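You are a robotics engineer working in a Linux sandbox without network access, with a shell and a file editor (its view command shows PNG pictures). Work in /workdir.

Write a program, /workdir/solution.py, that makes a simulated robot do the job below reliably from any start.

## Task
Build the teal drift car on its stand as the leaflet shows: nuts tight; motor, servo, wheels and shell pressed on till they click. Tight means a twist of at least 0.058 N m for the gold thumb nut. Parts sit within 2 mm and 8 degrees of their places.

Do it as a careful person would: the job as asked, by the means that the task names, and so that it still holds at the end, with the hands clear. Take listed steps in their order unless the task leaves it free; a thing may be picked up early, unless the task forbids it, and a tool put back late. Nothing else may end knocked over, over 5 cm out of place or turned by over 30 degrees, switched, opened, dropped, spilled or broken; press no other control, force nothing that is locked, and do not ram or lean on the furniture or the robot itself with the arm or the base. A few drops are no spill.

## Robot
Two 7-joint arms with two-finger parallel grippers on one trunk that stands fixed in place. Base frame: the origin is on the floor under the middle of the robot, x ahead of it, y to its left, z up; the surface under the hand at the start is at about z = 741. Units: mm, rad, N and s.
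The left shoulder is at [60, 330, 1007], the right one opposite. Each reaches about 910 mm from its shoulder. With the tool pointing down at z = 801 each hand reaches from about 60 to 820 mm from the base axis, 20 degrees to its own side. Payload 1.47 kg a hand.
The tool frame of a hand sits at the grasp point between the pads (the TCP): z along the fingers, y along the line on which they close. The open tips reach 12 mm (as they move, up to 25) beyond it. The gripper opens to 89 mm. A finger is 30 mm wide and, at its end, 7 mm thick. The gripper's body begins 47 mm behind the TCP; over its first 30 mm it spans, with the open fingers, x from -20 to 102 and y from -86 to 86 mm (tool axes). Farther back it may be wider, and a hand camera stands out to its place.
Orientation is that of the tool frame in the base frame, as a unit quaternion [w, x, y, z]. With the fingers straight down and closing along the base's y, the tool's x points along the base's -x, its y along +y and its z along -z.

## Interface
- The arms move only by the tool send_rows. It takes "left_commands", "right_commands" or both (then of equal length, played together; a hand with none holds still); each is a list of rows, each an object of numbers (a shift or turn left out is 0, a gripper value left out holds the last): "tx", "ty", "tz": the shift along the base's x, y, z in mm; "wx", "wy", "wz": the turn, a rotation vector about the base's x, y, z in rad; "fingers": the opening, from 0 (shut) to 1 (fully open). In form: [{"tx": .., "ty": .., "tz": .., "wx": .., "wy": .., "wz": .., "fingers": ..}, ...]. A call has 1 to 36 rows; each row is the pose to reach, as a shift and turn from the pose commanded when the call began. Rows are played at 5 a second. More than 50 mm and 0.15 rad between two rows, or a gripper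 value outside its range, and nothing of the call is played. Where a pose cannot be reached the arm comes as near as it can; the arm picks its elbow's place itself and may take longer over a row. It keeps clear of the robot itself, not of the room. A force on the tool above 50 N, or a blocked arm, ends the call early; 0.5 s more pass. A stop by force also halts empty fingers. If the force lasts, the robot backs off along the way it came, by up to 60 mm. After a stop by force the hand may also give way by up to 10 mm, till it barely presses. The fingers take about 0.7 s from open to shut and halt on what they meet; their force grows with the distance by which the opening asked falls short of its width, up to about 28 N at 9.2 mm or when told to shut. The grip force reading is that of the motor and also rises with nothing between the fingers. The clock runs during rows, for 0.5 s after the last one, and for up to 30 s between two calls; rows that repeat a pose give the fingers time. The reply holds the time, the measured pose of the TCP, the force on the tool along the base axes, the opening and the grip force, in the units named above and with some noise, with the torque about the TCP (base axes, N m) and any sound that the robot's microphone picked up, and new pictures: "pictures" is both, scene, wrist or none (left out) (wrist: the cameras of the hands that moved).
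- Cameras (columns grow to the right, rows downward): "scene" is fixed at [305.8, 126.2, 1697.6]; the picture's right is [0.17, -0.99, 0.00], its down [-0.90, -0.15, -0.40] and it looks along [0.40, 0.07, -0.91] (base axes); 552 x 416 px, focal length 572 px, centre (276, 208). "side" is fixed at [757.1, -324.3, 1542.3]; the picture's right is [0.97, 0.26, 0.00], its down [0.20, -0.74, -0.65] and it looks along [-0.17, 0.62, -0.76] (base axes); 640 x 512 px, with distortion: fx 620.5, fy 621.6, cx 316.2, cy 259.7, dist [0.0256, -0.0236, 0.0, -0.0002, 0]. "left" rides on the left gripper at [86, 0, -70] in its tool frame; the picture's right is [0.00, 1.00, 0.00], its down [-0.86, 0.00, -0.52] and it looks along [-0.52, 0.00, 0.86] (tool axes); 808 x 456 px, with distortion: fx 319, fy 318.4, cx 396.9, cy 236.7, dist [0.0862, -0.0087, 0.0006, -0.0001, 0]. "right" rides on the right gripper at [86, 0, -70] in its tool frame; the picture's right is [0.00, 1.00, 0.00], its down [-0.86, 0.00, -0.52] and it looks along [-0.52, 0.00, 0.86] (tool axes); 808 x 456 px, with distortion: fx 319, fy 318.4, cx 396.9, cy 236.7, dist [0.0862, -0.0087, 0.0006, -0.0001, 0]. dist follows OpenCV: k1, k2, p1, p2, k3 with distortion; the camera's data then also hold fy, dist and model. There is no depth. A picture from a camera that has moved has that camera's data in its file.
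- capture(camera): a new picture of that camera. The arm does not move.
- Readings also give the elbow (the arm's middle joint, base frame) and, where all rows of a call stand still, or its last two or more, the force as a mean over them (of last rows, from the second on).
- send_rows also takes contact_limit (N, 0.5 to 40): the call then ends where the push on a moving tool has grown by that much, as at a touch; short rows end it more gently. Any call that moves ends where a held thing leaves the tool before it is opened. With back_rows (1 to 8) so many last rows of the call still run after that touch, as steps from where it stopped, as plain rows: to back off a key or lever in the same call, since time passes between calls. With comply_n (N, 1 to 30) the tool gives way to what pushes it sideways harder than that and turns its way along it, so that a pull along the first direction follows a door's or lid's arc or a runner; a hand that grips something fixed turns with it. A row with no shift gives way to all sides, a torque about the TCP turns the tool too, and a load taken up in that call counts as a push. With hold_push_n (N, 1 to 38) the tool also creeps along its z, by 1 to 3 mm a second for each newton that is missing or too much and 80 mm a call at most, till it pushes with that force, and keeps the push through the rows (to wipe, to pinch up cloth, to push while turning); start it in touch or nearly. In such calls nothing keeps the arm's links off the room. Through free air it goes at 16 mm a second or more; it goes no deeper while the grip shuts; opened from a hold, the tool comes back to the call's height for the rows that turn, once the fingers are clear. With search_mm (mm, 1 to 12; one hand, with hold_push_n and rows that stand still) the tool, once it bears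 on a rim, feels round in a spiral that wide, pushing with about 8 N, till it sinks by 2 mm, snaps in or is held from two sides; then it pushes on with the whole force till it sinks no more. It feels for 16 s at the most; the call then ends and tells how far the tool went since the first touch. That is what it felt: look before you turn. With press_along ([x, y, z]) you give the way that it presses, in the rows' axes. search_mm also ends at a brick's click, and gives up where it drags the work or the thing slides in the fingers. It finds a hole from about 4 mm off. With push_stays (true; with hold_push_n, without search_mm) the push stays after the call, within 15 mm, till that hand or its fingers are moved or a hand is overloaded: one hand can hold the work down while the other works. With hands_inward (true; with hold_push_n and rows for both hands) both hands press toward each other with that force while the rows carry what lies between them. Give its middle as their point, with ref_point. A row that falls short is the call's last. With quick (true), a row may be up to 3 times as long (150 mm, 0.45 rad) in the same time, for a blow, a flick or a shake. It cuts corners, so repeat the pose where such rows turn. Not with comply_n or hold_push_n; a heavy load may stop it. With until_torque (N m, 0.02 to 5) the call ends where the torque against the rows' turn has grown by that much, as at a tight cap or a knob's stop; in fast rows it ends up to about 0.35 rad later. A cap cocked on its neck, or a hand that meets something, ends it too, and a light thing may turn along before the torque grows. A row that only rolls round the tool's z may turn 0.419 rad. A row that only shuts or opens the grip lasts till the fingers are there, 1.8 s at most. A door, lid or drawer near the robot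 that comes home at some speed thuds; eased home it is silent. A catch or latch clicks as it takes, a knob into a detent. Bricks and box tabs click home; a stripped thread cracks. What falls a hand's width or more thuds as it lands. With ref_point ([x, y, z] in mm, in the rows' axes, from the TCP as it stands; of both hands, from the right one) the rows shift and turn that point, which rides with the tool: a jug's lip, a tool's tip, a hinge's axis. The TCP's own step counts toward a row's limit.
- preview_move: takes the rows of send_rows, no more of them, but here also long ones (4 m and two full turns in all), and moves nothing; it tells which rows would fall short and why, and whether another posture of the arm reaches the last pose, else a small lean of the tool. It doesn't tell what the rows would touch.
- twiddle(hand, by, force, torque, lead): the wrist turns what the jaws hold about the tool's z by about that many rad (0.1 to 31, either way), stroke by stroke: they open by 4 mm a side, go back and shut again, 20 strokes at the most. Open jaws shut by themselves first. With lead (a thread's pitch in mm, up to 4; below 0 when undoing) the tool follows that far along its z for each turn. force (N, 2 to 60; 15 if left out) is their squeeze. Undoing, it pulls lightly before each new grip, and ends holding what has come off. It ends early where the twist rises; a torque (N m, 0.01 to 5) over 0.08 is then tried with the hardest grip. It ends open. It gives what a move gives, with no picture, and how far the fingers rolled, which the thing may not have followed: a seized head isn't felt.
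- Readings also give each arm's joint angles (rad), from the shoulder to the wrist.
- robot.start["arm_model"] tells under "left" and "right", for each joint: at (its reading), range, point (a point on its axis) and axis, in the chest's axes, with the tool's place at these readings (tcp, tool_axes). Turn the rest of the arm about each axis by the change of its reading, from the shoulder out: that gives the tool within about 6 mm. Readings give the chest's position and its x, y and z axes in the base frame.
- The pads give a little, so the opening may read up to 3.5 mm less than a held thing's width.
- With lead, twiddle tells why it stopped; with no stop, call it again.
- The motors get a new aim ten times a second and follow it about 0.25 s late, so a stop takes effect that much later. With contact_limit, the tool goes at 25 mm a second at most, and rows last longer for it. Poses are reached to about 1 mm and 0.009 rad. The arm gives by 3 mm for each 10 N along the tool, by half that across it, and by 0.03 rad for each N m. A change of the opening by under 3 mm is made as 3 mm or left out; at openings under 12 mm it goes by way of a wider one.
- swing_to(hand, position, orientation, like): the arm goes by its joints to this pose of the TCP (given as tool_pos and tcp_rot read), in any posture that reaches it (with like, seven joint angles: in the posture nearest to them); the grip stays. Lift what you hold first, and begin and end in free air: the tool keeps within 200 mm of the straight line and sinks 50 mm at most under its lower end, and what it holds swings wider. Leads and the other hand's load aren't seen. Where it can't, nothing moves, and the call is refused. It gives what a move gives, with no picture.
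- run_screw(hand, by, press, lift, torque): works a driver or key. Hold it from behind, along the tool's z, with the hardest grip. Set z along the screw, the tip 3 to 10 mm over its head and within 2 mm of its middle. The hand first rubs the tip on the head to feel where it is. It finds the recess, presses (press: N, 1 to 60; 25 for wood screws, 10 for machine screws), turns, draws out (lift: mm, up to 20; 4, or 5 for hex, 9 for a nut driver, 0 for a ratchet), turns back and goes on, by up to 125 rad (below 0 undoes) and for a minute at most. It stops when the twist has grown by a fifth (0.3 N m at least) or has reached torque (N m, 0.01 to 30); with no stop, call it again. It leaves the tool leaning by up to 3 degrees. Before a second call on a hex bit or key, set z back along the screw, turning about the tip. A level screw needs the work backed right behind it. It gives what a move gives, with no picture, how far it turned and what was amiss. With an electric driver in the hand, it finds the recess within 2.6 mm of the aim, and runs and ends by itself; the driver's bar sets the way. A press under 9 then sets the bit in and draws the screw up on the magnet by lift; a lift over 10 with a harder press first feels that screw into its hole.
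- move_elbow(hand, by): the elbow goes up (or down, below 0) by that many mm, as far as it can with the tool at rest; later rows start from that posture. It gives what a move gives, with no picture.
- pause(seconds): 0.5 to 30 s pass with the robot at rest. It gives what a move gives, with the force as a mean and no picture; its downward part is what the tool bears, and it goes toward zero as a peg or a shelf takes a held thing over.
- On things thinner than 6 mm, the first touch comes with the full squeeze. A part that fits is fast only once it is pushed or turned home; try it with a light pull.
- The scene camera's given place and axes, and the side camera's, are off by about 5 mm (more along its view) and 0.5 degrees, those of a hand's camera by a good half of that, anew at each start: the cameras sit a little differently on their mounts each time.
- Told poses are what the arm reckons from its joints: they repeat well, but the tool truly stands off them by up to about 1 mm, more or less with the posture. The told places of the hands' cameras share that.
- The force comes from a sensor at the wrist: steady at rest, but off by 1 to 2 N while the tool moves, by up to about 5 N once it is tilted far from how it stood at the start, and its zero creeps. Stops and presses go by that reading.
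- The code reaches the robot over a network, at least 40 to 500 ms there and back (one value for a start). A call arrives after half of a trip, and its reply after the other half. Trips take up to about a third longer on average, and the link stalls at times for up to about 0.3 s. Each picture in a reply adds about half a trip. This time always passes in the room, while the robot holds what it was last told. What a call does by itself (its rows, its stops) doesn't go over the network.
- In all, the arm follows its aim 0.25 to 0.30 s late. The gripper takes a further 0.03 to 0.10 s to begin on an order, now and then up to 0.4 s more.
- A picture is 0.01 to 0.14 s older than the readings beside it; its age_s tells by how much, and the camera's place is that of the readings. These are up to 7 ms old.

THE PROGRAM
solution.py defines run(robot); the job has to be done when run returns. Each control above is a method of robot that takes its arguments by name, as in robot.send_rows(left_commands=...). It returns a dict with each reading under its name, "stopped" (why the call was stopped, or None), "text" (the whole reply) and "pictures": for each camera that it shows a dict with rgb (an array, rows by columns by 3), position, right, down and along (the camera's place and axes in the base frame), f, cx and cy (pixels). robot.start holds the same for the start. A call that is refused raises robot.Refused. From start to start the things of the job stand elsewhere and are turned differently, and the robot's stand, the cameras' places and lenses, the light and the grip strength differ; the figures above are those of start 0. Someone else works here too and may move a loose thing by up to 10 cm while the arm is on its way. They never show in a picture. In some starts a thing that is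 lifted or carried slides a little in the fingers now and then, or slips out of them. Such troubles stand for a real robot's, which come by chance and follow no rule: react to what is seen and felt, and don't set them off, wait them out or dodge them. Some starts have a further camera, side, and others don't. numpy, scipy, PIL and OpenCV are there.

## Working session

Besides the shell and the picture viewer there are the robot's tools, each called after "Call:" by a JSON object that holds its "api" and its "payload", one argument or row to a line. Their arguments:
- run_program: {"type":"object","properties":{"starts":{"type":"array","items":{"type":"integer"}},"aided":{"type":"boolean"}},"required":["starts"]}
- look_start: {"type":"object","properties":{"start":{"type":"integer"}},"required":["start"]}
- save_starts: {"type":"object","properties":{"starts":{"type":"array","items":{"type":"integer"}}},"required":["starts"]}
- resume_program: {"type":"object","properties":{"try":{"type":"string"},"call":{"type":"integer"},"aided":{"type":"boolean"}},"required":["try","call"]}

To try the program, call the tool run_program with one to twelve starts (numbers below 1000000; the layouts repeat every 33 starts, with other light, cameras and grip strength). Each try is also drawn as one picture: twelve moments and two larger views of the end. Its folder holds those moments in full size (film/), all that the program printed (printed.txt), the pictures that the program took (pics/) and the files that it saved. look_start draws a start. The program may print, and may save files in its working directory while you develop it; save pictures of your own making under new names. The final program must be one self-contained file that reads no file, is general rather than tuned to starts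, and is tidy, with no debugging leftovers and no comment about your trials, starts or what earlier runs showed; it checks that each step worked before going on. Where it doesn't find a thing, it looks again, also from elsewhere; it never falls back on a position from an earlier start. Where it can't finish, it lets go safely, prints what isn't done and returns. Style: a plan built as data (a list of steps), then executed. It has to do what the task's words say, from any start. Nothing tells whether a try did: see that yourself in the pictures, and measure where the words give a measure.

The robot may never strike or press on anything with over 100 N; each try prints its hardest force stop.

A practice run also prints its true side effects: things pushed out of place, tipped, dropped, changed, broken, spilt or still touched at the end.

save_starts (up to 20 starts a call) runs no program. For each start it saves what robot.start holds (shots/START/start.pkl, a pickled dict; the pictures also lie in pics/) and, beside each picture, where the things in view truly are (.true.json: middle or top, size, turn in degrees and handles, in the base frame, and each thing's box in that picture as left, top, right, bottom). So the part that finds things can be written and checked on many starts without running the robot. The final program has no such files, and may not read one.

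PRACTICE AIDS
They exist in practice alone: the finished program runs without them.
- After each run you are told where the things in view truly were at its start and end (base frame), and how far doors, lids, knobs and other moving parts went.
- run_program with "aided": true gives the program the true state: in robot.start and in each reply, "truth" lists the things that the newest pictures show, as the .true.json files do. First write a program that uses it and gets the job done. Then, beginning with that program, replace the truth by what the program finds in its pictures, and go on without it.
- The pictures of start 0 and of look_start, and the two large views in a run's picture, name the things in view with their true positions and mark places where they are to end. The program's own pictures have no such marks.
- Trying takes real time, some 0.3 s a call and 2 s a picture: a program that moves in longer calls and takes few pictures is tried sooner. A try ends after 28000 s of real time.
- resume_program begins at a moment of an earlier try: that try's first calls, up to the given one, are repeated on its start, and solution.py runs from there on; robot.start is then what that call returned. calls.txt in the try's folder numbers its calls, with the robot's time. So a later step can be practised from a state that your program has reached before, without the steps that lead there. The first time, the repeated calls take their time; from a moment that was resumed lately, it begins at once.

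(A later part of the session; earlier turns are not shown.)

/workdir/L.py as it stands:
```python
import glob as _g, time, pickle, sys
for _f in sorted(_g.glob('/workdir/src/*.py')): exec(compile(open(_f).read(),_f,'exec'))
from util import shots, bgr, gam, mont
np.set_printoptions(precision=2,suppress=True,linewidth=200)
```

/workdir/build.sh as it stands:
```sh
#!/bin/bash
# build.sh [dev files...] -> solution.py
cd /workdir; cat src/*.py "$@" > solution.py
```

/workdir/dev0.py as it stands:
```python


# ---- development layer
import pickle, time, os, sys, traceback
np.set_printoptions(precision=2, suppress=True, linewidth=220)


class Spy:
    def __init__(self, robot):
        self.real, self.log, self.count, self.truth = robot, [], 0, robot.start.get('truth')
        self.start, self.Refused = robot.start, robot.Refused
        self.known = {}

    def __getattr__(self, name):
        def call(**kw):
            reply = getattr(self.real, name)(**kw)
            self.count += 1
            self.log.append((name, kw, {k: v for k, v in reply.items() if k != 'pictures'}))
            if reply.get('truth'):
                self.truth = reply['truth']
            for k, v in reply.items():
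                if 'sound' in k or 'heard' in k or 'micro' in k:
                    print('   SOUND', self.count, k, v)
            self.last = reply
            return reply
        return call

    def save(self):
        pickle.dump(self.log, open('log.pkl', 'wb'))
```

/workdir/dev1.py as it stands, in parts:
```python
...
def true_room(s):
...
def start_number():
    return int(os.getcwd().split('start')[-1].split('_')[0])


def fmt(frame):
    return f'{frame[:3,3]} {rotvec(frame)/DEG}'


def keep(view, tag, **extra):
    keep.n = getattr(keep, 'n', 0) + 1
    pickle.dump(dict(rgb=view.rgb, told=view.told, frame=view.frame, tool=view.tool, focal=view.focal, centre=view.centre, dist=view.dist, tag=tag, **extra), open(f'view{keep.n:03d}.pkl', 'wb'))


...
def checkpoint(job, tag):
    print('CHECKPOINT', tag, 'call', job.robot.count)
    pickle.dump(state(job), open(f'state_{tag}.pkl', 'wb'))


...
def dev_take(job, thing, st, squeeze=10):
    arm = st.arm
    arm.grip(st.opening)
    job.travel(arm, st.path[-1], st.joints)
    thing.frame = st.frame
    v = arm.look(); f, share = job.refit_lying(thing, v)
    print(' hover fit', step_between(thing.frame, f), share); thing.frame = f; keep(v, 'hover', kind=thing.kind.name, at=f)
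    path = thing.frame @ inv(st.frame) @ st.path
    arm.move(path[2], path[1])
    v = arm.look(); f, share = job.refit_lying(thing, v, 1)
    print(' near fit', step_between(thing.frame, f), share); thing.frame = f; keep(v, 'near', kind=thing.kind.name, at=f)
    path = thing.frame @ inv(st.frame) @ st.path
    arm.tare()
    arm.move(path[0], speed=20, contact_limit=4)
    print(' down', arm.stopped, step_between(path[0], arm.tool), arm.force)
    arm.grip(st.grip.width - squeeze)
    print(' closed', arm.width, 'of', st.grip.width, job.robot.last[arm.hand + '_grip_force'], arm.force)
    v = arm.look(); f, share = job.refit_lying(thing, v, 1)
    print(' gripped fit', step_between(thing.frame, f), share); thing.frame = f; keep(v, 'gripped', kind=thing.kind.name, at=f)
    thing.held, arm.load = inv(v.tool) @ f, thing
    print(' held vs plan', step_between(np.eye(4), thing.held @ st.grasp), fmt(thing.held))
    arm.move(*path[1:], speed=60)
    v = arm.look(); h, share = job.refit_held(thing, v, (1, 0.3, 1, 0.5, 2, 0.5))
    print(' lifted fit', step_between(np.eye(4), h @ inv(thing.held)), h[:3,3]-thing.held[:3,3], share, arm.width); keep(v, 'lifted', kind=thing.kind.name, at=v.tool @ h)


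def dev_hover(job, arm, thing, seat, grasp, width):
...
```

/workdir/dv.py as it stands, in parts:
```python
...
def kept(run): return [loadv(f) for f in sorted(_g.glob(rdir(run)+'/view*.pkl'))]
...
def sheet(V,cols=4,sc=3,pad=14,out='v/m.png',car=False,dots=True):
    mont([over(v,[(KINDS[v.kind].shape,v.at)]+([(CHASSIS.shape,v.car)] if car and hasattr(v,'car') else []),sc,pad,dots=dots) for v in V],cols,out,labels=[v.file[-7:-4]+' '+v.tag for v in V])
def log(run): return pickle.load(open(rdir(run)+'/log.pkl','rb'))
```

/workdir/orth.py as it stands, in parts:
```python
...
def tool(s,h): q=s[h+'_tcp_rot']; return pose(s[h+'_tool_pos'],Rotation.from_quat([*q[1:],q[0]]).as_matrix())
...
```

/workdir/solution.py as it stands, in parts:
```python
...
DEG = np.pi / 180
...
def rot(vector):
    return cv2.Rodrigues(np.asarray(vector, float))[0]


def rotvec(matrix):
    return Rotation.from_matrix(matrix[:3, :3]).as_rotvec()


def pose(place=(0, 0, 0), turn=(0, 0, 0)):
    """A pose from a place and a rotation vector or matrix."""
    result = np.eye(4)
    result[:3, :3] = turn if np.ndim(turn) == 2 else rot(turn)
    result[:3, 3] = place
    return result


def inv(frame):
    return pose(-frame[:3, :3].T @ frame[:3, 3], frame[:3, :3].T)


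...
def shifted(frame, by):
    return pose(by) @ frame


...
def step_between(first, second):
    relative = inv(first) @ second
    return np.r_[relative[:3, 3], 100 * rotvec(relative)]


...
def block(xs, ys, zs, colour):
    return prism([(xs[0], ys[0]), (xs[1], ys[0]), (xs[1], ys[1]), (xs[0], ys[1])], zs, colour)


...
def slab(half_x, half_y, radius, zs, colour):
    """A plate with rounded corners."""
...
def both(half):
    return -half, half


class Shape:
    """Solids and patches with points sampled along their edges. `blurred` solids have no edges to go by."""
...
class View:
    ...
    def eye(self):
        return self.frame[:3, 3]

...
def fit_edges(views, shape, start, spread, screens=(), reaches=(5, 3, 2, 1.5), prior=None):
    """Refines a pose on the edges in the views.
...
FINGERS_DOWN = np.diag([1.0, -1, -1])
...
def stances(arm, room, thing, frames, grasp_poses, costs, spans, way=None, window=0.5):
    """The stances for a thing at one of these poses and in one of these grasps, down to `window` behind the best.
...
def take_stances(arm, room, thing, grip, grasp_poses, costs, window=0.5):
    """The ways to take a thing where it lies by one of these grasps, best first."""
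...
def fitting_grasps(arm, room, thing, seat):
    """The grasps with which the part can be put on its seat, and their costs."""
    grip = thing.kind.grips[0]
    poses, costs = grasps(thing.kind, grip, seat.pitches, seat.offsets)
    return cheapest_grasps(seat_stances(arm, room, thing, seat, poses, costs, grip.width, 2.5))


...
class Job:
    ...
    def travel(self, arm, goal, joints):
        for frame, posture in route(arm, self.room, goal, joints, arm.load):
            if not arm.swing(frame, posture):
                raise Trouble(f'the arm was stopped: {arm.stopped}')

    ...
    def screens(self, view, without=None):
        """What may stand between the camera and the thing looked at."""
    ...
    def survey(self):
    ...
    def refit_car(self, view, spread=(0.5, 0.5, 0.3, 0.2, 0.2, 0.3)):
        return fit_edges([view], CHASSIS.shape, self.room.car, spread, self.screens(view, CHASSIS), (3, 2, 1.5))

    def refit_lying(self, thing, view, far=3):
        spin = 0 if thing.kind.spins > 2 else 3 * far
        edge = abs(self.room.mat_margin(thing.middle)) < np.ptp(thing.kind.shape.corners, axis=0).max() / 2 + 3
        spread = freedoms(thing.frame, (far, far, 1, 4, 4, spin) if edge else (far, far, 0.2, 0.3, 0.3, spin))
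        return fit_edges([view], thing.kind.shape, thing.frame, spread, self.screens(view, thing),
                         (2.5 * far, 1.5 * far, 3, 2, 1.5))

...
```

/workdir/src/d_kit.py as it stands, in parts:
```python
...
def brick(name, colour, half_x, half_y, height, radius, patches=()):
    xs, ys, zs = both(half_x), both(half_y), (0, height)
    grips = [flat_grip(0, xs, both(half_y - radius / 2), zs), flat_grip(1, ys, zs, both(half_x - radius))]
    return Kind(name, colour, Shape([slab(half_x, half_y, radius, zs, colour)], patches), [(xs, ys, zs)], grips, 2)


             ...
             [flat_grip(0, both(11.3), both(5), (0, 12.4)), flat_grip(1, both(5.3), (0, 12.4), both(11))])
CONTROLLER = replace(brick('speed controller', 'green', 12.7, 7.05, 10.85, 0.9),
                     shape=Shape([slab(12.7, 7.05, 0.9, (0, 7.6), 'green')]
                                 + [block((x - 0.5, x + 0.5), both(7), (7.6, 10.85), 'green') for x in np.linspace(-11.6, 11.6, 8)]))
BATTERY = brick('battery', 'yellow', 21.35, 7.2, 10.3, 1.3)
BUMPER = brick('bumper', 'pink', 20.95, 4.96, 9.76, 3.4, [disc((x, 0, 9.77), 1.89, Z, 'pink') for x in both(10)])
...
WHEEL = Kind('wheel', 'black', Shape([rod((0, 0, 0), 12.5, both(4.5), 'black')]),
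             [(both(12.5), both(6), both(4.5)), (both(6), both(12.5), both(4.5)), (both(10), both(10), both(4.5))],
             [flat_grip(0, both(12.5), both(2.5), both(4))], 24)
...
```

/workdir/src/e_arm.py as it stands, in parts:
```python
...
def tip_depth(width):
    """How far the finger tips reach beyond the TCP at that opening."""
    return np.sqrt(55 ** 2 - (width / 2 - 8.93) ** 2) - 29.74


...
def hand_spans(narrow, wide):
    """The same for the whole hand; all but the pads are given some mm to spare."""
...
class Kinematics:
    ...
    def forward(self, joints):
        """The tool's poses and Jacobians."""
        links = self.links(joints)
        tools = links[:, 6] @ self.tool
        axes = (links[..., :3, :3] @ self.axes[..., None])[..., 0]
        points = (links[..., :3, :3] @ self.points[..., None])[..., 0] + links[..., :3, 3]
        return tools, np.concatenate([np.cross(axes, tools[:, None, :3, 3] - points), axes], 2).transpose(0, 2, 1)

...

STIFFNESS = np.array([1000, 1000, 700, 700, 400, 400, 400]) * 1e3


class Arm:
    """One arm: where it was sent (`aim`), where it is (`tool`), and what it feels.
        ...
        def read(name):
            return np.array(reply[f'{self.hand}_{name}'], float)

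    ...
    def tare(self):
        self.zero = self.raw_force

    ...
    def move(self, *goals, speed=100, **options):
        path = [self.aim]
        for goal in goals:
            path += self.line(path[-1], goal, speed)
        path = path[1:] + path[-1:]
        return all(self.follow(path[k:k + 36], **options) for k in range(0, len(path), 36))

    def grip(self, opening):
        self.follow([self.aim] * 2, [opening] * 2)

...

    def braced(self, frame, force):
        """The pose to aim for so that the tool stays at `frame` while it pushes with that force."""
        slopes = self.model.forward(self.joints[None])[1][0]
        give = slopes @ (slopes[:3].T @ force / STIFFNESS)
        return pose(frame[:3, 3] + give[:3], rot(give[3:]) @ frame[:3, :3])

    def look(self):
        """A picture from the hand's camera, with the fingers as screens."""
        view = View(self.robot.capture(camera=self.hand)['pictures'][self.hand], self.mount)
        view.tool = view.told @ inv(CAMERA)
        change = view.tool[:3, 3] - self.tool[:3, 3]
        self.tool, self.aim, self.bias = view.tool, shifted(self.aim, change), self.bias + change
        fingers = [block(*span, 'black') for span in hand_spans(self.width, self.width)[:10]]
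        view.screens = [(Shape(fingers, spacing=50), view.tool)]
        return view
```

View /workdir/v/m.png

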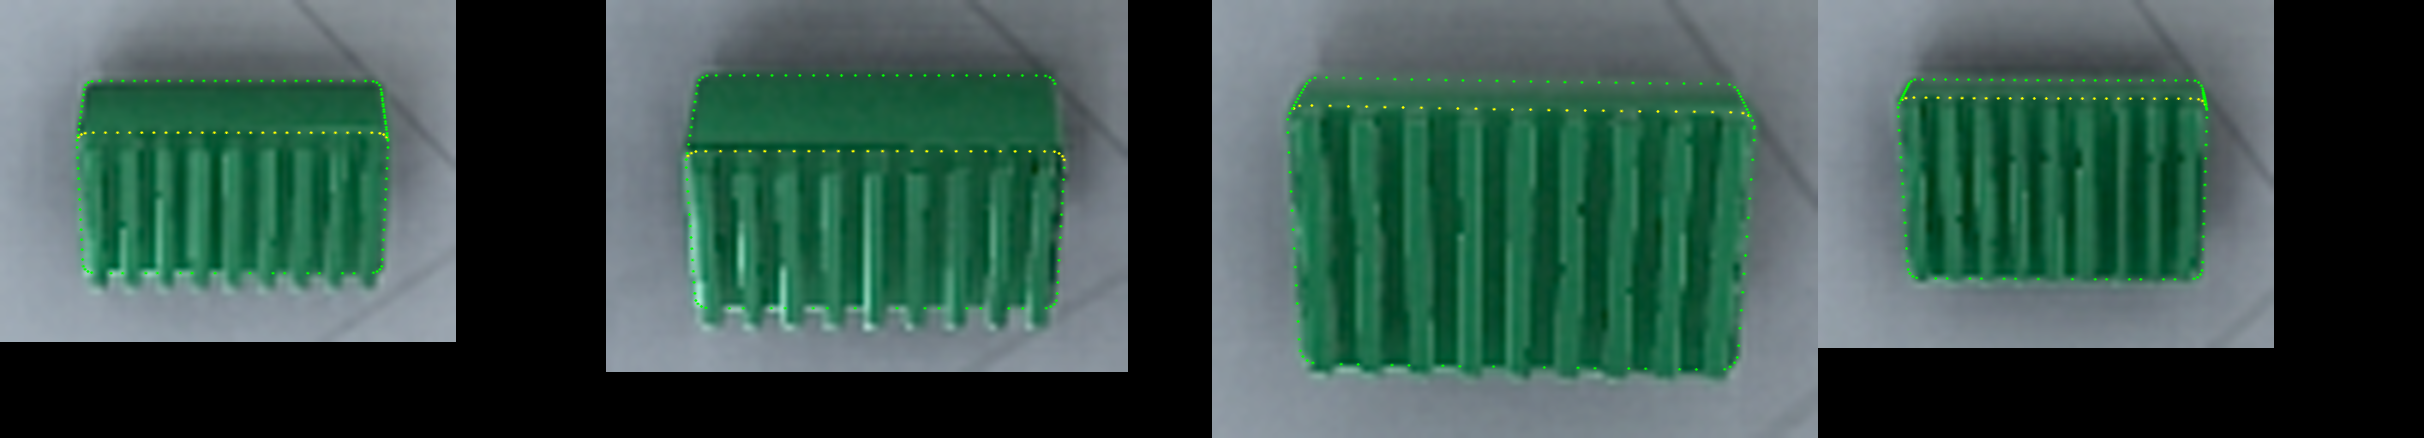

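```bash
cd /workdir && python3 - <<'EOF'
p='/workdir/src/d_kit.py'; s=open(p).read()
i=s.index("CONTROLLER = "); j=s.index("BATTERY = ")
s=s[:i]+'''CONTROLLER = replace(brick('speed controller', 'green', 12.9, 7.06, 10.85, 0.9),
                     shape=Shape([slab(12.9, 7.06, 0.9, (0, 8.86), 'green')], [],
                                 [block((x - 0.6, x + 0.6), both(6.8), (8.86, 10.85), 'green')
                                  for x in np.linspace(-11.2, 11.2, 9)]))
'''+s[j:]
open(p,'w').write(s)
p='/workdir/src/e_arm.py'; s=open(p).read()
s=s.replace('''STIFFNESS = np.array([1000, 1000, 700, 700, 400, 400, 400]) * 1e3


''','')
i=s.index("    def braced("); j=s.index("    def look(")
s=s[:i]+'''    def lean(self, push, square):
        """Changes the aim so that the tool pushes with that force, and keeps it turned like `square`."""
        change, along = push + self.force, self.tool[:3, 2]
        slopes = self.model.forward(self.joints[None])[1][0]
        give = slopes @ slopes[:3].T @ change / 1e6
        shift = give[:3] + 0.15 * change + 0.1 * along * (along @ change)
        turn = rot(give[3:] + 0.7 * rotvec(square[:3, :3] @ self.tool[:3, :3].T))
        return self.move(pose(self.aim[:3, 3] + shift, turn @ self.aim[:3, :3]), speed=15)

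'''+s[j:]
open(p,'w').write(s)
p='/workdir/dev1.py'; s=open(p).read()
s=s.replace("v = arm.look(); f, share = job.refit_lying(thing, v, 1)\n    print(' gripped","v = arm.look(); f, share = job.refit_lying(thing, v, 2)\n    print(' gripped")
s+='''

def dev_press(job, thing, seat, point, most=32):
    arm = job.left
    arm.grip(0)
    tip = tip_depth(0)
    poses = np.array([pose(np.array(point) + Z * (tip - 0.5), rot(Z * yaw * DEG) @ FINGERS_DOWN) @ pose((off, 0, 0)) for yaw in range(0, 360, 15) for off in (0, -3, 3, -6, 6)])
    st = stances(arm, job.room, thing, thing.frame[None], poses, np.tile([0, .2, .2, .5, .5], 24), hand_spans(0, 0), np.array([5, 12, 25])[:, None] * Z)[0]
    print(' press stance', fmt(st.grasp), st.cost)
    job.travel(arm, st.path[-1], st.joints)
    arm.look()
    arm.move(st.path[1]); arm.tare()
    arm.move(shifted(st.path[0], -Z), speed=8, contact_limit=3)
    base = arm.tool
    def show(tag): print('  ', tag, 'tip off', arm.tool[:3, 3] - st.path[0][:3, 3] - 0.5 * Z, 'F', arm.force, 'aim', arm.aim[:3, 3] - arm.tool[:3, 3], rotvec(arm.tool @ inv(base)) * 100, arm.stopped and 'stop')
    show('touch')
    for push in [3] + list(range(8, most + 1, 4)) + [3]:
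        arm.lean(-Z * push, base); show(f'push {push}')
    arm.move(base, st.path[-1], speed=30)


def dev_result(job, thing):
    v = job.left.look(); f, share = fit_edges([v], thing.kind.shape, thing.frame, (1, 1, 1, 2, 2, 2), job.screens(v, thing))
    car, cs = job.refit_car(v)
    print(' result', fmt(inv(car) @ f), share, cs); keep(v, 'result', kind=thing.kind.name, at=f, car=car)


def dev_seat(job, seat, pushes=(3, 6), thing=None, release=True):
    arm = job.left
    thing = thing or next(t for t in job.room.things if t.kind is seat.kind and not t.fitted and (seat.kind is not WHEEL or t.frame[1, 2] * seat.out[1] > 0))
    print('==', thing.kind.name)
    P, C = fitting_grasps(arm, job.room, thing, seat)
    st = take_stances(arm, job.room, thing, seat.kind.grips[0], P, C)[0]
    dev_take(job, thing, st)
    car, local, goal = dev_hover(job, arm, thing, seat, st.grasp, st.grip.width)
    checkpoint(job, f'over{SEATS.index(seat)}')
    def show(tag):
        print('  ', tag, 'part off seat', (inv(car) @ arm.tool @ thing.held)[:3, 3] - local[:3, 3], 'F', arm.force, 'w', arm.width, arm.stopped and 'stop')
    arm.tare(); show('over')
    arm.move(shifted(goal, seat.out * (seat.short or -2)), speed=8, contact_limit=3); show('touch')
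    for push in pushes:
        arm.lean(-seat.out * push, goal); show(f'push {push}')
    v = arm.look(); keep(v, 'pressed', kind=thing.kind.name, at=v.tool @ thing.held, car=car)
    if pushes: arm.lean(0 * Z, goal); show('eased')
    if release:
        arm.grip(st.grip.width + 5)
        thing.frame, thing.held, thing.fitted, arm.load = job.room.car @ local, None, True, None
        arm.move(shifted(arm.aim, Z * 35), speed=40)
        dev_result(job, thing)
    return thing


SEATS = [type('S', (Seat,), {'__eq__': lambda a, b: a is b})(**s.__dict__) for s in SEATS]
'''
open(p,'w').write(s)
EOF
cat > exp.py <<'EOF'

def run(robot):
    robot = Spy(robot)
    try:
        job = Job(robot); job.room = true_room(start_number())
        views = job.survey()
        for v in views: keep(v, 'survey')
        print('mount', step_between(np.eye(4), job.left.mount), job.room.level, 'car', fmt(job.room.car))
        for t in job.room.things: t.frame = shifted(t.frame, Z * (job.room.level - 742))
        checkpoint(job, 'survey')
        arm = job.left
        for n, seat in enumerate(SEATS[:6]):
            thing = dev_seat(job, seat, () if n == 5 else (3, 3, 6))
            if n < 2:
                dev_press(job, thing, seat, (0, 0, 15.85) if n == 0 else (2, 0, 14.27)); dev_result(job, thing)
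            checkpoint(job, f'done{n}')
        thing = dev_seat(job, SEATS[6], (2, 2), release=False)
        checkpoint(job, 'nut_on')
    except Exception:
        traceback.print_exc(file=sys.stdout)
    robot.save()
EOF
./build.sh dev0.py dev1.py exp.py && python3 -c "exec(open('solution.py').read())"
```

```text
(no output)
```

Call:
{"api": "run_program", "payload": {
  "starts": [10],
  "aided": true
}}

```text
start 10: the program ran to its end; ended at 48 s after 26 calls; force stops 0; side effects: none; picture: runs/012_start10/film.png
truly, at the start (base frame, mm): green speed controller middle [742.0, 143.0, 747.0], turned 83.0 degrees; yellow battery middle [631.0, 383.0, 747.0], turned 174.0 degrees; pink foam bumper middle [726.0, 45.0, 747.0], turned 87.0 degrees; red top deck middle [761.0, -9.0, 754.0], turned -98.0 degrees; orange kit motor middle [432.0, 151.0, 748.0], turned 176.0 degrees; blue steering servo middle [558.0, 120.0, 749.0], turned 171.0 degrees; gold thumb nut middle [755.0, 105.0, 748.0], turned -89.0 degrees; gold thumb nut middle [622.0, -30.0, 748.0], turned 162.0 degrees; white-spoked kit wheel middle [548.0, 277.0, 758.0], turned -14.0 degrees; white-spoked kit wheel middle [591.0, 266.0, 758.0], turned -14.0 degrees; white-spoked kit wheel middle [626.0, 21.0, 758.0], turned -168.0 degrees; white-spoked kit wheel middle [669.0, 30.0, 758.0], turned -168.0 degrees; teal body shell middle [584.0, -143.0, 764.0], turned 95.0 degrees; wheel rack middle [569.0, 271.0, 746.0], turned -104.0 degrees; kit chassis middle [655.0, 125.0, 810.0], turned -90.0 degrees; green start lamp middle [540.0, -340.0, 755.0], turned -81.0 degrees
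truly, at the end (base frame, mm): green speed controller middle [742.0, 143.0, 747.0], turned 83.0 degrees; yellow battery middle [631.0, 383.0, 747.0], turned 174.0 degrees; pink foam bumper middle [726.0, 45.0, 747.0], turned 87.0 degrees; red top deck middle [761.0, -9.0, 754.0], turned -98.0 degrees; orange kit motor middle [532.0, 163.0, 756.0], turned -153.0 degrees; blue steering servo middle [565.0, 118.0, 749.0], turned 171.0 degrees; gold thumb nut middle [755.0, 105.0, 748.0], turned -89.0 degrees; gold thumb nut middle [622.0, -30.0, 748.0], turned 162.0 degrees; white-spoked kit wheel middle [548.0, 277.0, 758.0], turned -14.0 degrees; white-spoked kit wheel middle [591.0, 266.0, 758.0], turned -14.0 degrees; white-spoked kit wheel middle [626.0, 21.0, 758.0], turned -168.0 degrees; white-spoked kit wheel middle [669.0, 30.0, 758.0], turned -168.0 degrees; teal body shell middle [584.0, -143.0, 764.0], turned 95.0 degrees; kit chassis middle [655.0, 125.0, 810.0], turned -90.0 degrees; wheel rack middle [647.0, 25.0, 746.0], turned -78.0 degrees; wheel rack middle [569.0, 271.0, 746.0], turned -104.0 degrees
mount [-0.14  1.2   2.92 -0.32  0.13 -0.33] 741.8719589573759 car [655.47 124.51 797.08] [-0.1  -0.03  0.03]
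CHECKPOINT survey call 13
== motor
 hover fit [ 0.55  0.02  0.01 -0.02  0.    0.53] 0.7901234567901234
 near fit [ 0.    0.04  0.04 -0.   -0.   -0.23] 0.7453416149068323
 down None [ 0.4  -0.14  0.33 -0.14 -0.11 -0.46] [ 0.2  0.  -0.3]
 closed 28.1 of 27.64 27.4 [0. 0. 0.]
 gripped fit [ 0.93 -0.06  0.01  0.    0.02  0.29] 0.6029411764705882
 held vs plan [-0.21  0.6  -0.17  0.14 -0.13  0.02] [-3.25 -1.86 30.66] [-127.26 -127.29   -0.18]
 lifted fit [-0.45  0.02  0.52 -0.   -0.22  0.1 ] [-0.52  0.02  0.52] 0.7692307692307693 28.1
   SOUND 26 heard thud
Traceback (most recent call last):
  File "solution.py", line 1366, in run
    thing = dev_seat(job, seat, () if n == 5 else (3, 3, 6))
  File "solution.py", line 1335, in dev_seat
    car, local, goal = dev_hover(job, arm, thing, seat, st.grasp, st.grip.width)
                       ~~~~~~~~~^^^^^^^^^^^^^^^^^^^^^^^^^^^^^^^^^^^^^^^^^^^^^^^^
  File "solution.py", line 1291, in dev_hover
    job.travel(arm, st.path[-1], st.joints)
    ~~~~~~~~~~^^^^^^^^^^^^^^^^^^^^^^^^^^^^^
  File "solution.py", line 1102, in travel
    raise Trouble(f'the arm was stopped: {arm.stopped}')
<run_path>.Trouble: the arm was stopped: stopped (left hand): the held thing left the tool; the commanded pose is now the measured one
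```

```bash
cd /workdir && cat runs/012*/printed.txt | cut -c1-200
```

```text
mount [-0.14  1.2   2.92 -0.32  0.13 -0.33] 741.8719589573759 car [655.47 124.51 797.08] [-0.1  -0.03  0.03]
CHECKPOINT survey call 13
== motor
 hover fit [ 0.55  0.02  0.01 -0.02  0.    0.53] 0.7901234567901234
 near fit [ 0.    0.04  0.04 -0.   -0.   -0.23] 0.7453416149068323
 down None [ 0.4  -0.14  0.33 -0.14 -0.11 -0.46] [ 0.2  0.  -0.3]
 closed 28.1 of 27.64 27.4 [0. 0. 0.]
 gripped fit [ 0.93 -0.06  0.01  0.    0.02  0.29] 0.6029411764705882
 held vs plan [-0.21  0.6  -0.17  0.14 -0.13  0.02] [-3.25 -1.86 30.66] [-127.26 -127.29   -0.18]
 lifted fit [-0.45  0.02  0.52 -0.   -0.22  0.1 ] [-0.52  0.02  0.52] 0.7692307692307693 28.1
   SOUND 26 heard thud
Traceback (most recent call last):
  File "solution.py", line 1366, in run
    thing = dev_seat(job, seat, () if n == 5 else (3, 3, 6))
  File "solution.py", line 1335, in dev_seat
    car, local, goal = dev_hover(job, arm, thing, seat, st.grasp, st.grip.width)
                       ~~~~~~~~~^^^^^^^^^^^^^^^^^^^^^^^^^^^^^^^^^^^^^^^^^^^^^^^^
  File "solution.py", line 1291, in dev_hover
    job.travel(arm, st.path[-1], st.joints)
    ~~~~~~~~~~^^^^^^^^^^^^^^^^^^^^^^^^^^^^^
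  File "solution.py", line 1102, in travel
    raise Trouble(f'the arm was stopped: {arm.stopped}')
<run_path>.Trouble: the arm was stopped: stopped (left hand): the held thing left the tool; the commanded pose is now the measured one
```

```bash
cd /workdir && python3 -c "
exec(open('dv.py').read())
L=log(12)
print(L[-1][1]); print(L[-1][2]['text']); print(L[-3][2]['text'][:400])
V=kept(12); sheet([v for v in V if v.tag!='survey'],4,5)
"; tail -5 runs/012*/calls.txt
```

```text
{'hand': 'left', 'position': [720.5194317422414, 122.07991894314294, 858.2981374846164], 'orientation': [0.0009118800004066369, 0.9999995280149423, 0.00022861546522876173, 0.0002453155653229286], 'like': [0.3039177513465427, 0.9356840772925998, 0.0, 0.9546688329864725, 0.0016343360178143183, 1.2502503562291074, 0.30371955841449905]}
time_s: 47.8
left_tool_pos: [559.3, 118.0, 887.4]
left_tcp_rot: [0.003, 0.875, -0.484, -0.002]
left_wrist_force: [2.3, -0.6, -1.0]
left_ft_torque: [0.05, 0.25, 0.02]
left_gripper_width: 17.2
left_grip_force: 0.4
left_joint angles: [0.422, 0.316, -0.026, 1.869, 0.017, 0.96, -0.621]
left_elbow: [190.0, 273.2, 1268.9]
right_tool_pos: [401.7, -401.6, 1000.2]
right_tcp_rot: [-0.002, 1.0, -0.001, 0.001]
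right_wrist_force: [2.1, -1.0, -1.1]
right_ft_torque: [0.12, 0.21, 0.02]
right_gripper_width: 88.8
right_grip_force: 0.0
right_joint angles: [-0.185, -0.438, -0.019, 2.365, -0.005, 1.211, -0.199]
right_elbow: [-15.0, -317.2, 1295.1]
chest position: [1.5, -0.5, 1007.1]
chest axes: [[1.0, -0.0005, -0.0013], [0.0005, 1.0, 0.0006], [0.0013, -0.0006, 1.0]]
heard: thud
stopped (left hand): the held thing left the tool; the commanded pose is now the measured one
taken
22 40.7 s capture
23 43.2 s send_rows
24 43.5 s capture
25 45.9 s swing_to
26 47.8 s swing_to
```

View /workdir/v/m.png

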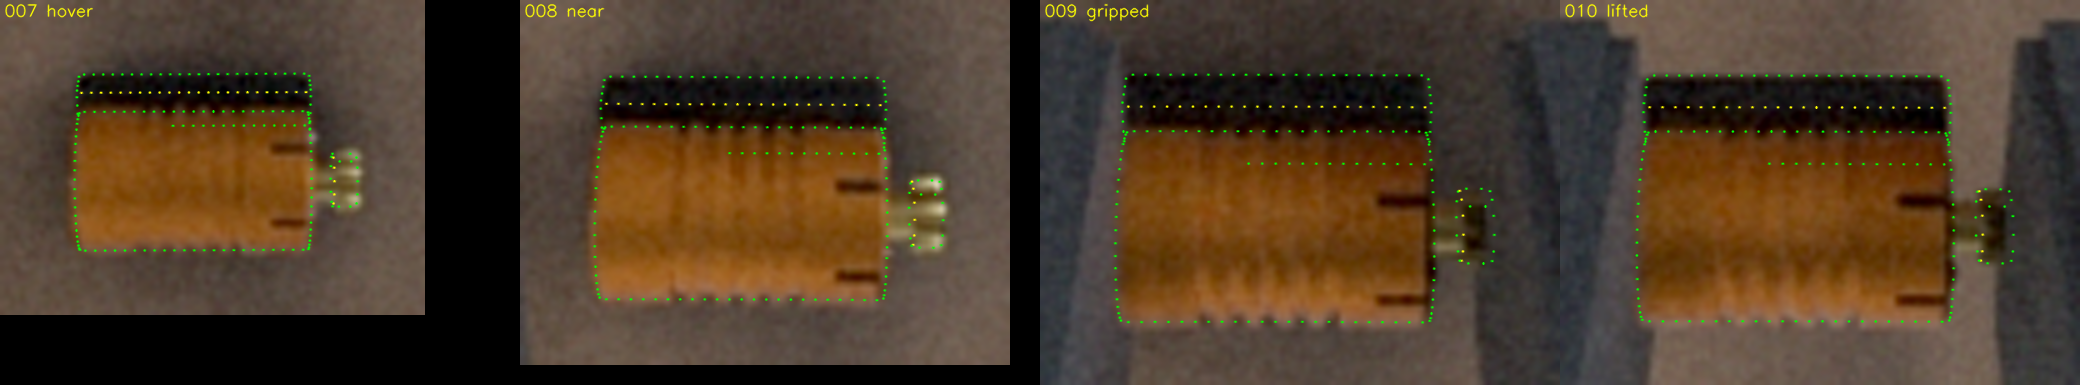

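View /workdir/runs/012_start10/film.png

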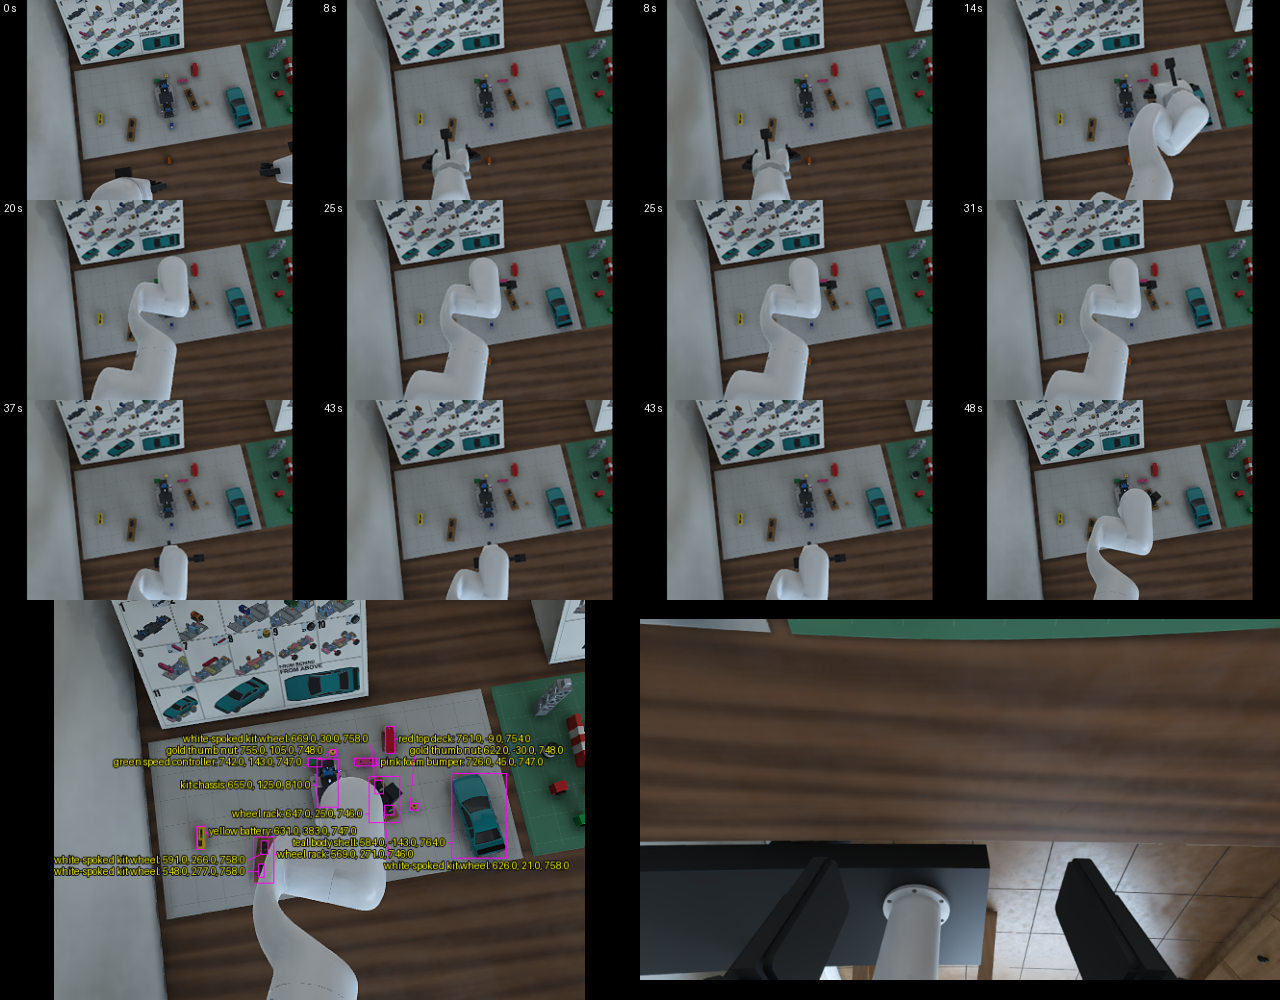

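Call:
{"api": "run_program", "payload": {
  "starts": [43],
  "aided": true
}}

```text
start 43: the program ran to its end; ended at 69 s after 55 calls; force stops 0; side effects: none; picture: runs/013_start43/film.png
truly, at the start (base frame, mm): green speed controller middle [742.0, 143.0, 747.0], turned 83.0 degrees; yellow battery middle [631.0, 383.0, 747.0], turned 174.0 degrees; pink foam bumper middle [726.0, 45.0, 747.0], turned 87.0 degrees; red top deck middle [761.0, -10.0, 754.0], turned -99.0 degrees; orange kit motor middle [432.0, 151.0, 748.0], turned 176.0 degrees; blue steering servo middle [558.0, 120.0, 749.0], turned 171.0 degrees; gold thumb nut middle [755.0, 105.0, 748.0], turned -89.0 degrees; gold thumb nut middle [622.0, -30.0, 748.0], turned 162.0 degrees; white-spoked kit wheel middle [549.0, 277.0, 758.0], turned -14.0 degrees; white-spoked kit wheel middle [591.0, 266.0, 758.0], turned -14.0 degrees; white-spoked kit wheel middle [626.0, 20.0, 758.0], turned -168.0 degrees; white-spoked kit wheel middle [669.0, 30.0, 758.0], turned -168.0 degrees; teal body shell middle [584.0, -143.0, 764.0], turned 95.0 degrees; wheel rack middle [647.0, 25.0, 746.0], turned -78.0 degrees; green start lamp middle [540.0, -340.0, 755.0], turned -81.0 degrees; wheel rack middle [569.0, 271.0, 746.0], turned -104.0 degrees
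truly, at the end (base frame, mm): green speed controller middle [742.0, 143.0, 747.0], turned 83.0 degrees; yellow battery middle [631.0, 383.0, 747.0], turned 174.0 degrees; pink foam bumper middle [726.0, 45.0, 747.0], turned 87.0 degrees; red top deck middle [761.0, -10.0, 754.0], turned -99.0 degrees; orange kit motor middle [718.0, 123.0, 807.0], turned -90.0 degrees; blue steering servo middle [558.0, 120.0, 749.0], turned 171.0 degrees; gold thumb nut middle [755.0, 105.0, 748.0], turned -89.0 degrees; gold thumb nut middle [622.0, -30.0, 748.0], turned 162.0 degrees; white-spoked kit wheel middle [549.0, 277.0, 758.0], turned -14.0 degrees; white-spoked kit wheel middle [591.0, 266.0, 758.0], turned -14.0 degrees; white-spoked kit wheel middle [626.0, 20.0, 758.0], turned -168.0 degrees; white-spoked kit wheel middle [669.0, 30.0, 758.0], turned -168.0 degrees; teal body shell middle [584.0, -143.0, 764.0], turned 95.0 degrees; kit chassis middle [656.0, 125.0, 810.0], turned -90.0 degrees; wheel rack middle [647.0, 25.0, 746.0], turned -78.0 degrees; deck rest middle [761.0, -10.0, 747.0], turned -99.0 degrees
it [-0.43 -0.06  0.59  0.02 -0.35 -0.  ] [-0.54 -0.07  0.58] 0.7468354430379747 27.9
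 seat held [-0.33 -0.07  0.46] [-0.2   0.02  0.05] 0.689873417721519 car [-0.13  0.09  0.24  0.02  0.08 -0.1 ] 0.736046511627907
 seat held [-0.24 -0.05  0.52] [ 0.2  -0.05 -0.09] 0.6455696202531646 car [-0.04  0.24 -0.   -0.04 -0.03  0.38] 0.7447073474470735
CHECKPOINT over0 call 30
   over part off seat [ 0.26 -0.68  6.38] F [0. 0. 0.] w 27.9 None
   touch part off seat [ 0.46 -0.38  1.48] F [-0.1  0.   0.7] w 27.9 stop
   push 3 part off seat [ 0.02 -0.24  1.38] F [ 0.4 -0.3  2.8] w 27.9 None
   push 3 part off seat [ 0.22 -0.24  1.38] F [-0.6  0.2  3.2] w 27.9 None
   push 6 part off seat [ 0.27 -0.27  1.29] F [-0.7  0.   5.9] w 27.9 None
   eased part off seat [-0.26 -0.41  1.67] F [-0.2 -0.1  0.6] w 27.9 None
 result [62.28 -0.15  2.92] [ -0.32  -0.33 -90.22] 0.6666666666666666 0.7068345323741008
 press stance [ 0.    6.   39.88] [127.28 127.28   0.  ] 1.1458436175839388
   touch tip off [ 0.29 -0.19  1.79] F [-0.2  0.   0.8] aim [0. 0. 0.] [0. 0. 0.] stop
   push 3 tip off [ 0.59 -0.29  1.69] F [-0.7  0.2  2.6] aim [-0.91  0.23 -1.97] [-0.  -0.4 -0. ] None
   push 8 tip off [ 0.59 -0.19  1.59] F [ 0.1 -0.2  7.5] aim [-2.46  0.6  -7.03] [-0.  -0.4 -0. ] None
   push 12 tip off [ 0.69 -0.29  1.39] F [ 0.3  0.7 11.3] aim [ -3.66   0.88 -10.93] [0.  0.6 0. ] None
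   SOUND 48 heard snap
   push 16 tip off [-0.21  0.01  0.29] F [ 0.2 -0.2 15. ] aim [ -3.67   1.62 -14.13] [-0.2  0.4  0. ] None
   push 20 tip off [0.09 0.01 0.19] F [-0.5  0.4 20.6] aim [ -5.16   1.86 -18.56] [-0.4  0.   0. ] None
   push 24 tip off [-0.01 -0.09  0.09] F [ 1.7 -0.6 22.8] aim [ -6.02   2.49 -21.74] [ 0.4 -0.2 -0. ] None
   push 28 tip off [ 0.19 -0.09 -0.01] F [-0.9  0.6 27.4] aim [ -6.96   2.66 -25.96] [0.  0.4 0. ] None
   push 32 tip off [ 0.09 -0.19 -0.01] F [ 0.2 -0.1 32.8] aim [ -8.22   3.49 -30.46] [ 0.2 -0.  -0. ] None
   push 3 tip off [-0.11  0.01  0.49] F [-0.8  0.2  4.5] aim [-0.63  0.95 -3.48] [-0.  -0.6 -0. ] None
 result [62.97  0.09  2.58] [ -0.41  -0.23 -90.14] 0.6666666666666666 0.592
CHECKPOINT done0 call 55
== servo
Traceback (most recent call last):
  File "solution.py", line 1366, in run
    thing = dev_seat(job, seat, () if n == 5 else (3, 3, 6))
  File "solution.py", line 1333, in dev_seat
    st = take_stances(arm, job.room, thing, seat.kind.grips[0], P, C)[0]
         ~~~~~~~~~~~~~~~~~~~~~~~~~~~~~~~~~~~~~~~~~~~~~~~~~~~~~~~~~~~~^^^
IndexError: list index out of range
```

```bash
cd /workdir && cat runs/013*/printed.txt | cut -c1-180
```

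```text
mount [-1.65  3.15 -5.76  0.33 -0.16  1.12] 741.9948019611952 car [655.72 124.62 797.15] [ 0.04  0.01 -0.1 ]
CHECKPOINT survey call 13
== motor
 hover fit [ 0.16  0.38 -0.01 -0.03 -0.   -0.39] 0.8292682926829268
 near fit [ 0.11 -0.39  0.01 -0.01 -0.01  0.53] 0.7425149700598802
 down None [-0.43 -0.54 -0.03 -0.42 -0.09  0.37] [ 0.  -0.1  0.1]
 closed 27.9 of 27.64 27.0 [ 0.  -0.1  0.1]
 gripped fit [ 0.03 -0.12 -0.05  0.   -0.   -0.62] 0.732484076433121
 held vs plan [ 0.46  0.47 -0.05  0.29  0.13  0.28] [-2.49 -2.04 30.79] [-126.98 -127.34   -0.1 ]
 lifted fit [-0.43 -0.06  0.59  0.02 -0.35 -0.  ] [-0.54 -0.07  0.58] 0.7468354430379747 27.9
 seat held [-0.33 -0.07  0.46] [-0.2   0.02  0.05] 0.689873417721519 car [-0.13  0.09  0.24  0.02  0.08 -0.1 ] 0.736046511627907
 seat held [-0.24 -0.05  0.52] [ 0.2  -0.05 -0.09] 0.6455696202531646 car [-0.04  0.24 -0.   -0.04 -0.03  0.38] 0.7447073474470735
CHECKPOINT over0 call 30
   over part off seat [ 0.26 -0.68  6.38] F [0. 0. 0.] w 27.9 None
   touch part off seat [ 0.46 -0.38  1.48] F [-0.1  0.   0.7] w 27.9 stop
   push 3 part off seat [ 0.02 -0.24  1.38] F [ 0.4 -0.3  2.8] w 27.9 None
   push 3 part off seat [ 0.22 -0.24  1.38] F [-0.6  0.2  3.2] w 27.9 None
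   push 6 part off seat [ 0.27 -0.27  1.29] F [-0.7  0.   5.9] w 27.9 None
   eased part off seat [-0.26 -0.41  1.67] F [-0.2 -0.1  0.6] w 27.9 None
 result [62.28 -0.15  2.92] [ -0.32  -0.33 -90.22] 0.6666666666666666 0.7068345323741008
 press stance [ 0.    6.   39.88] [127.28 127.28   0.  ] 1.1458436175839388
   touch tip off [ 0.29 -0.19  1.79] F [-0.2  0.   0.8] aim [0. 0. 0.] [0. 0. 0.] stop
   push 3 tip off [ 0.59 -0.29  1.69] F [-0.7  0.2  2.6] aim [-0.91  0.23 -1.97] [-0.  -0.4 -0. ] None
   push 8 tip off [ 0.59 -0.19  1.59] F [ 0.1 -0.2  7.5] aim [-2.46  0.6  -7.03] [-0.  -0.4 -0. ] None
   push 12 tip off [ 0.69 -0.29  1.39] F [ 0.3  0.7 11.3] aim [ -3.66   0.88 -10.93] [0.  0.6 0. ] None
   SOUND 48 heard snap
   push 16 tip off [-0.21  0.01  0.29] F [ 0.2 -0.2 15. ] aim [ -3.67   1.62 -14.13] [-0.2  0.4  0. ] None
   push 20 tip off [0.09 0.01 0.19] F [-0.5  0.4 20.6] aim [ -5.16   1.86 -18.56] [-0.4  0.   0. ] None
   push 24 tip off [-0.01 -0.09  0.09] F [ 1.7 -0.6 22.8] aim [ -6.02   2.49 -21.74] [ 0.4 -0.2 -0. ] None
   push 28 tip off [ 0.19 -0.09 -0.01] F [-0.9  0.6 27.4] aim [ -6.96   2.66 -25.96] [0.  0.4 0. ] None
   push 32 tip off [ 0.09 -0.19 -0.01] F [ 0.2 -0.1 32.8] aim [ -8.22   3.49 -30.46] [ 0.2 -0.  -0. ] None
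   push 3 tip off [-0.11  0.01  0.49] F [-0.8  0.2  4.5] aim [-0.63  0.95 -3.48] [-0.  -0.6 -0. ] None
 result [62.97  0.09  2.58] [ -0.41  -0.23 -90.14] 0.6666666666666666 0.592
CHECKPOINT done0 call 55
== servo
Traceback (most recent call last):
  File "solution.py", line 1366, in run
    thing = dev_seat(job, seat, () if n == 5 else (3, 3, 6))
  File "solution.py", line 1333, in dev_seat
    st = take_stances(arm, job.room, thing, seat.kind.grips[0], P, C)[0]
         ~~~~~~~~~~~~~~~~~~~~~~~~~~~~~~~~~~~~~~~~~~~~~~~~~~~~~~~~~~~~^^^
IndexError: list index out of range
```

Call:
{"api": "run_program", "payload": {
  "starts": [2],
  "aided": true
}}

```text
start 2: the program ran to its end; ended at 257 s after 217 calls; force stops 0; side effects: kit nut is still touched; picture: runs/014_start2/film.png
truly, at the start (base frame, mm): green speed controller middle [432.0, 151.0, 745.0], turned -16.0 degrees; yellow battery middle [513.0, 244.0, 747.0], turned -61.0 degrees; pink foam bumper middle [765.0, 465.0, 747.0], turned -36.0 degrees; red top deck middle [680.0, 72.0, 754.0], turned -120.0 degrees; orange kit motor middle [550.0, 140.0, 750.0], turned -116.0 degrees; blue steering servo middle [663.0, 284.0, 749.0], turned 61.0 degrees; gold thumb nut middle [759.0, 369.0, 748.0], turned 22.0 degrees; gold thumb nut middle [448.0, -11.0, 746.0], turned 179.0 degrees; white-spoked kit wheel middle [563.0, 345.0, 758.0], turned -12.0 degrees; white-spoked kit wheel middle [606.0, 335.0, 758.0], turned -12.0 degrees; white-spoked kit wheel middle [590.0, 13.0, 758.0], turned -176.0 degrees; white-spoked kit wheel middle [634.0, 16.0, 758.0], turned -176.0 degrees; teal body shell middle [779.0, 237.0, 764.0], turned 178.0 degrees; wheel rack middle [583.0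, 340.0, 746.0], turned -102.0 degrees; wheel rack middle [611.0, 14.0, 746.0], turned -86.0 degrees; kit chassis middle [655.0, 175.0, 810.0], turned -90.0 degrees
truly, at the end (base frame, mm): green speed controller middle [669.0, 175.0, 805.0], turned -90.0 degrees; yellow battery middle [651.0, 175.0, 806.0], turned -90.0 degrees; pink foam bumper middle [588.0, 175.0, 804.0], turned 90.0 degrees; red top deck middle [680.0, 72.0, 754.0], turned -120.0 degrees; orange kit motor middle [718.0, 173.0, 807.0], turned -90.0 degrees; blue steering servo middle [624.0, 175.0, 807.0], turned -90.0 degrees; gold thumb nut middle [637.0, 175.0, 823.0], turned 0.0 degrees; gold thumb nut middle [448.0, -11.0, 746.0], turned 179.0 degrees; white-spoked kit wheel middle [563.0, 345.0, 758.0], turned -12.0 degrees; white-spoked kit wheel middle [606.0, 335.0, 758.0], turned -12.0 degrees; white-spoked kit wheel middle [590.0, 13.0, 758.0], turned -176.0 degrees; white-spoked kit wheel middle [634.0, 16.0, 758.0], turned -176.0 degrees; teal body shell middle [779.0, 237.0, 764.0], turned 178.0 degrees; kit chassis middle [656.0, 175.0, 810.0], turned -90.0 degrees; deck rest middle [680.0, 72.0, 747.0], turned -120.0 degrees; wheel rack middle [611.0, 14.0, 746.0], turned -86.0 degrees
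off seat [-1.17  0.07  8.31] F [-1.3  0.8  2.9] w 42.0 None
   push 6 part off seat [-2.58  0.72  4.42] F [ 1.2 -0.9  0. ] w 42.0 None
   eased part off seat [-2.82  0.65  4.22] F [ 0.1 -0.1  0.1] w 42.0 None
 result [-67.91   0.24   1.65] [  0.23  -0.53 -89.49] 0.8137931034482758 0.705982905982906
CHECKPOINT done4 call 175
== top deck
 hover fit [-0.02 -0.68  0.11 -0.   -0.11 -0.99] 0.8722222222222222
 near fit [-0.11 -0.02  0.08 -0.01 -0.13  0.15] 0.8166666666666667
 down None [ 0.14  0.07 -0.12  0.08 -0.2  -0.17] [ 0.2 -0.1  0. ]
 closed 5.9 of 16 0.0 [ 0.5 -0.2  2.6]
 gripped fit [ 0.01  0.35  0.04 -0.01 -0.11 -1.16] 0.7840909090909091
 held vs plan [-0.61  0.13  1.79  0.01 -0.34  1.13] [-0.69  0.13 26.94] [ -1.01 179.8    0.01]
 lifted fit [-0.27  0.02 -0.15  0.    0.15  0.01] [-0.23  0.02 -0.15] 0.0 5.9
 seat held [-0.26 -0.01 -0.25] [ 0.   -0.14  0.01] 0.0 car [ 0.18 -0.19  0.12  0.02  0.08 -0.87] 0.601593625498008
 seat held [-0.38 -0.14 -0.18] [0.01 0.29 0.08] 0.0 car [ 0.1   0.1   0.05 -0.02  0.1  -1.06] 0.6638655462184874
CHECKPOINT over5 call 192
   over part off seat [ 0.24  0.2  12.01] F [0. 0. 0.] w 5.9 None
   touch part off seat [-0.05 -0.27  1.11] F [-0.1 -0.1  0. ] w 5.9 None
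 result [ 3.54  0.2  13.54] [   0.33   -0.04 -179.64] 0.0 0.6476510067114094
CHECKPOINT done5 call 197
== nut
 hover fit [ 0.43  0.62 -0.04 -0.   -0.01  0.  ] 0.972972972972973
 near fit [ 0.13 -0.24 -0.05  0.01  0.02 -0.  ] 0.9864864864864865
 down None [-0.5   0.62  0.53  0.16 -0.12  0.42] [ 0.2  0.1 -0.1]
 closed 13.2 of 12.8 27.0 [0.  0.1 0. ]
 gripped fit [ 0.94 -0.61  0.01  0.01  0.02 -0.  ] 0.9152542372881356
 held vs plan [-0.08  0.27 -0.14 -0.12  0.28 -0.48] [-0.    0.31 28.96] [-127.54 -126.93    0.25]
 lifted fit [ 0.07  0.04 -0.12  0.07 -0.15 -0.  ] [ 0.03  0.02 -0.12] 0.8472222222222222 13.2
 seat held [-0.03  0.04  0.08] [0.33 0.05 0.  ] 0.8611111111111112 car [-0.57  0.24 -0.08  0.09 -0.19 -1.08] 0.7181425485961123
 seat held [-0.05  0.04  0.09] [0.37 0.03 0.  ] 0.8611111111111112 car [-0.04 -0.03  0.33  0.1  -0.21 -1.  ] 0.7222222222222222
CHECKPOINT over6 call 212
   over part off seat [ 0.05 -0.05 10.66] F [0. 0. 0.] w 13.2 None
   touch part off seat [ 0.32 -0.43  4.06] F [-0.1 -0.1  0.4] w 12.9 stop
   push 2 part off seat [ 0.16 -0.37  4.06] F [ 1.4 -1.8  2. ] w 12.9 None
   push 2 part off seat [ 0.14 -0.71  3.96] F [-0.1  0.7  3. ] w 12.9 None
   eased part off seat [ 0.43 -1.31  4.61] F [-0.2  0.3 -0.8] w 12.9 None
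CHECKPOINT nut_on call 217
```

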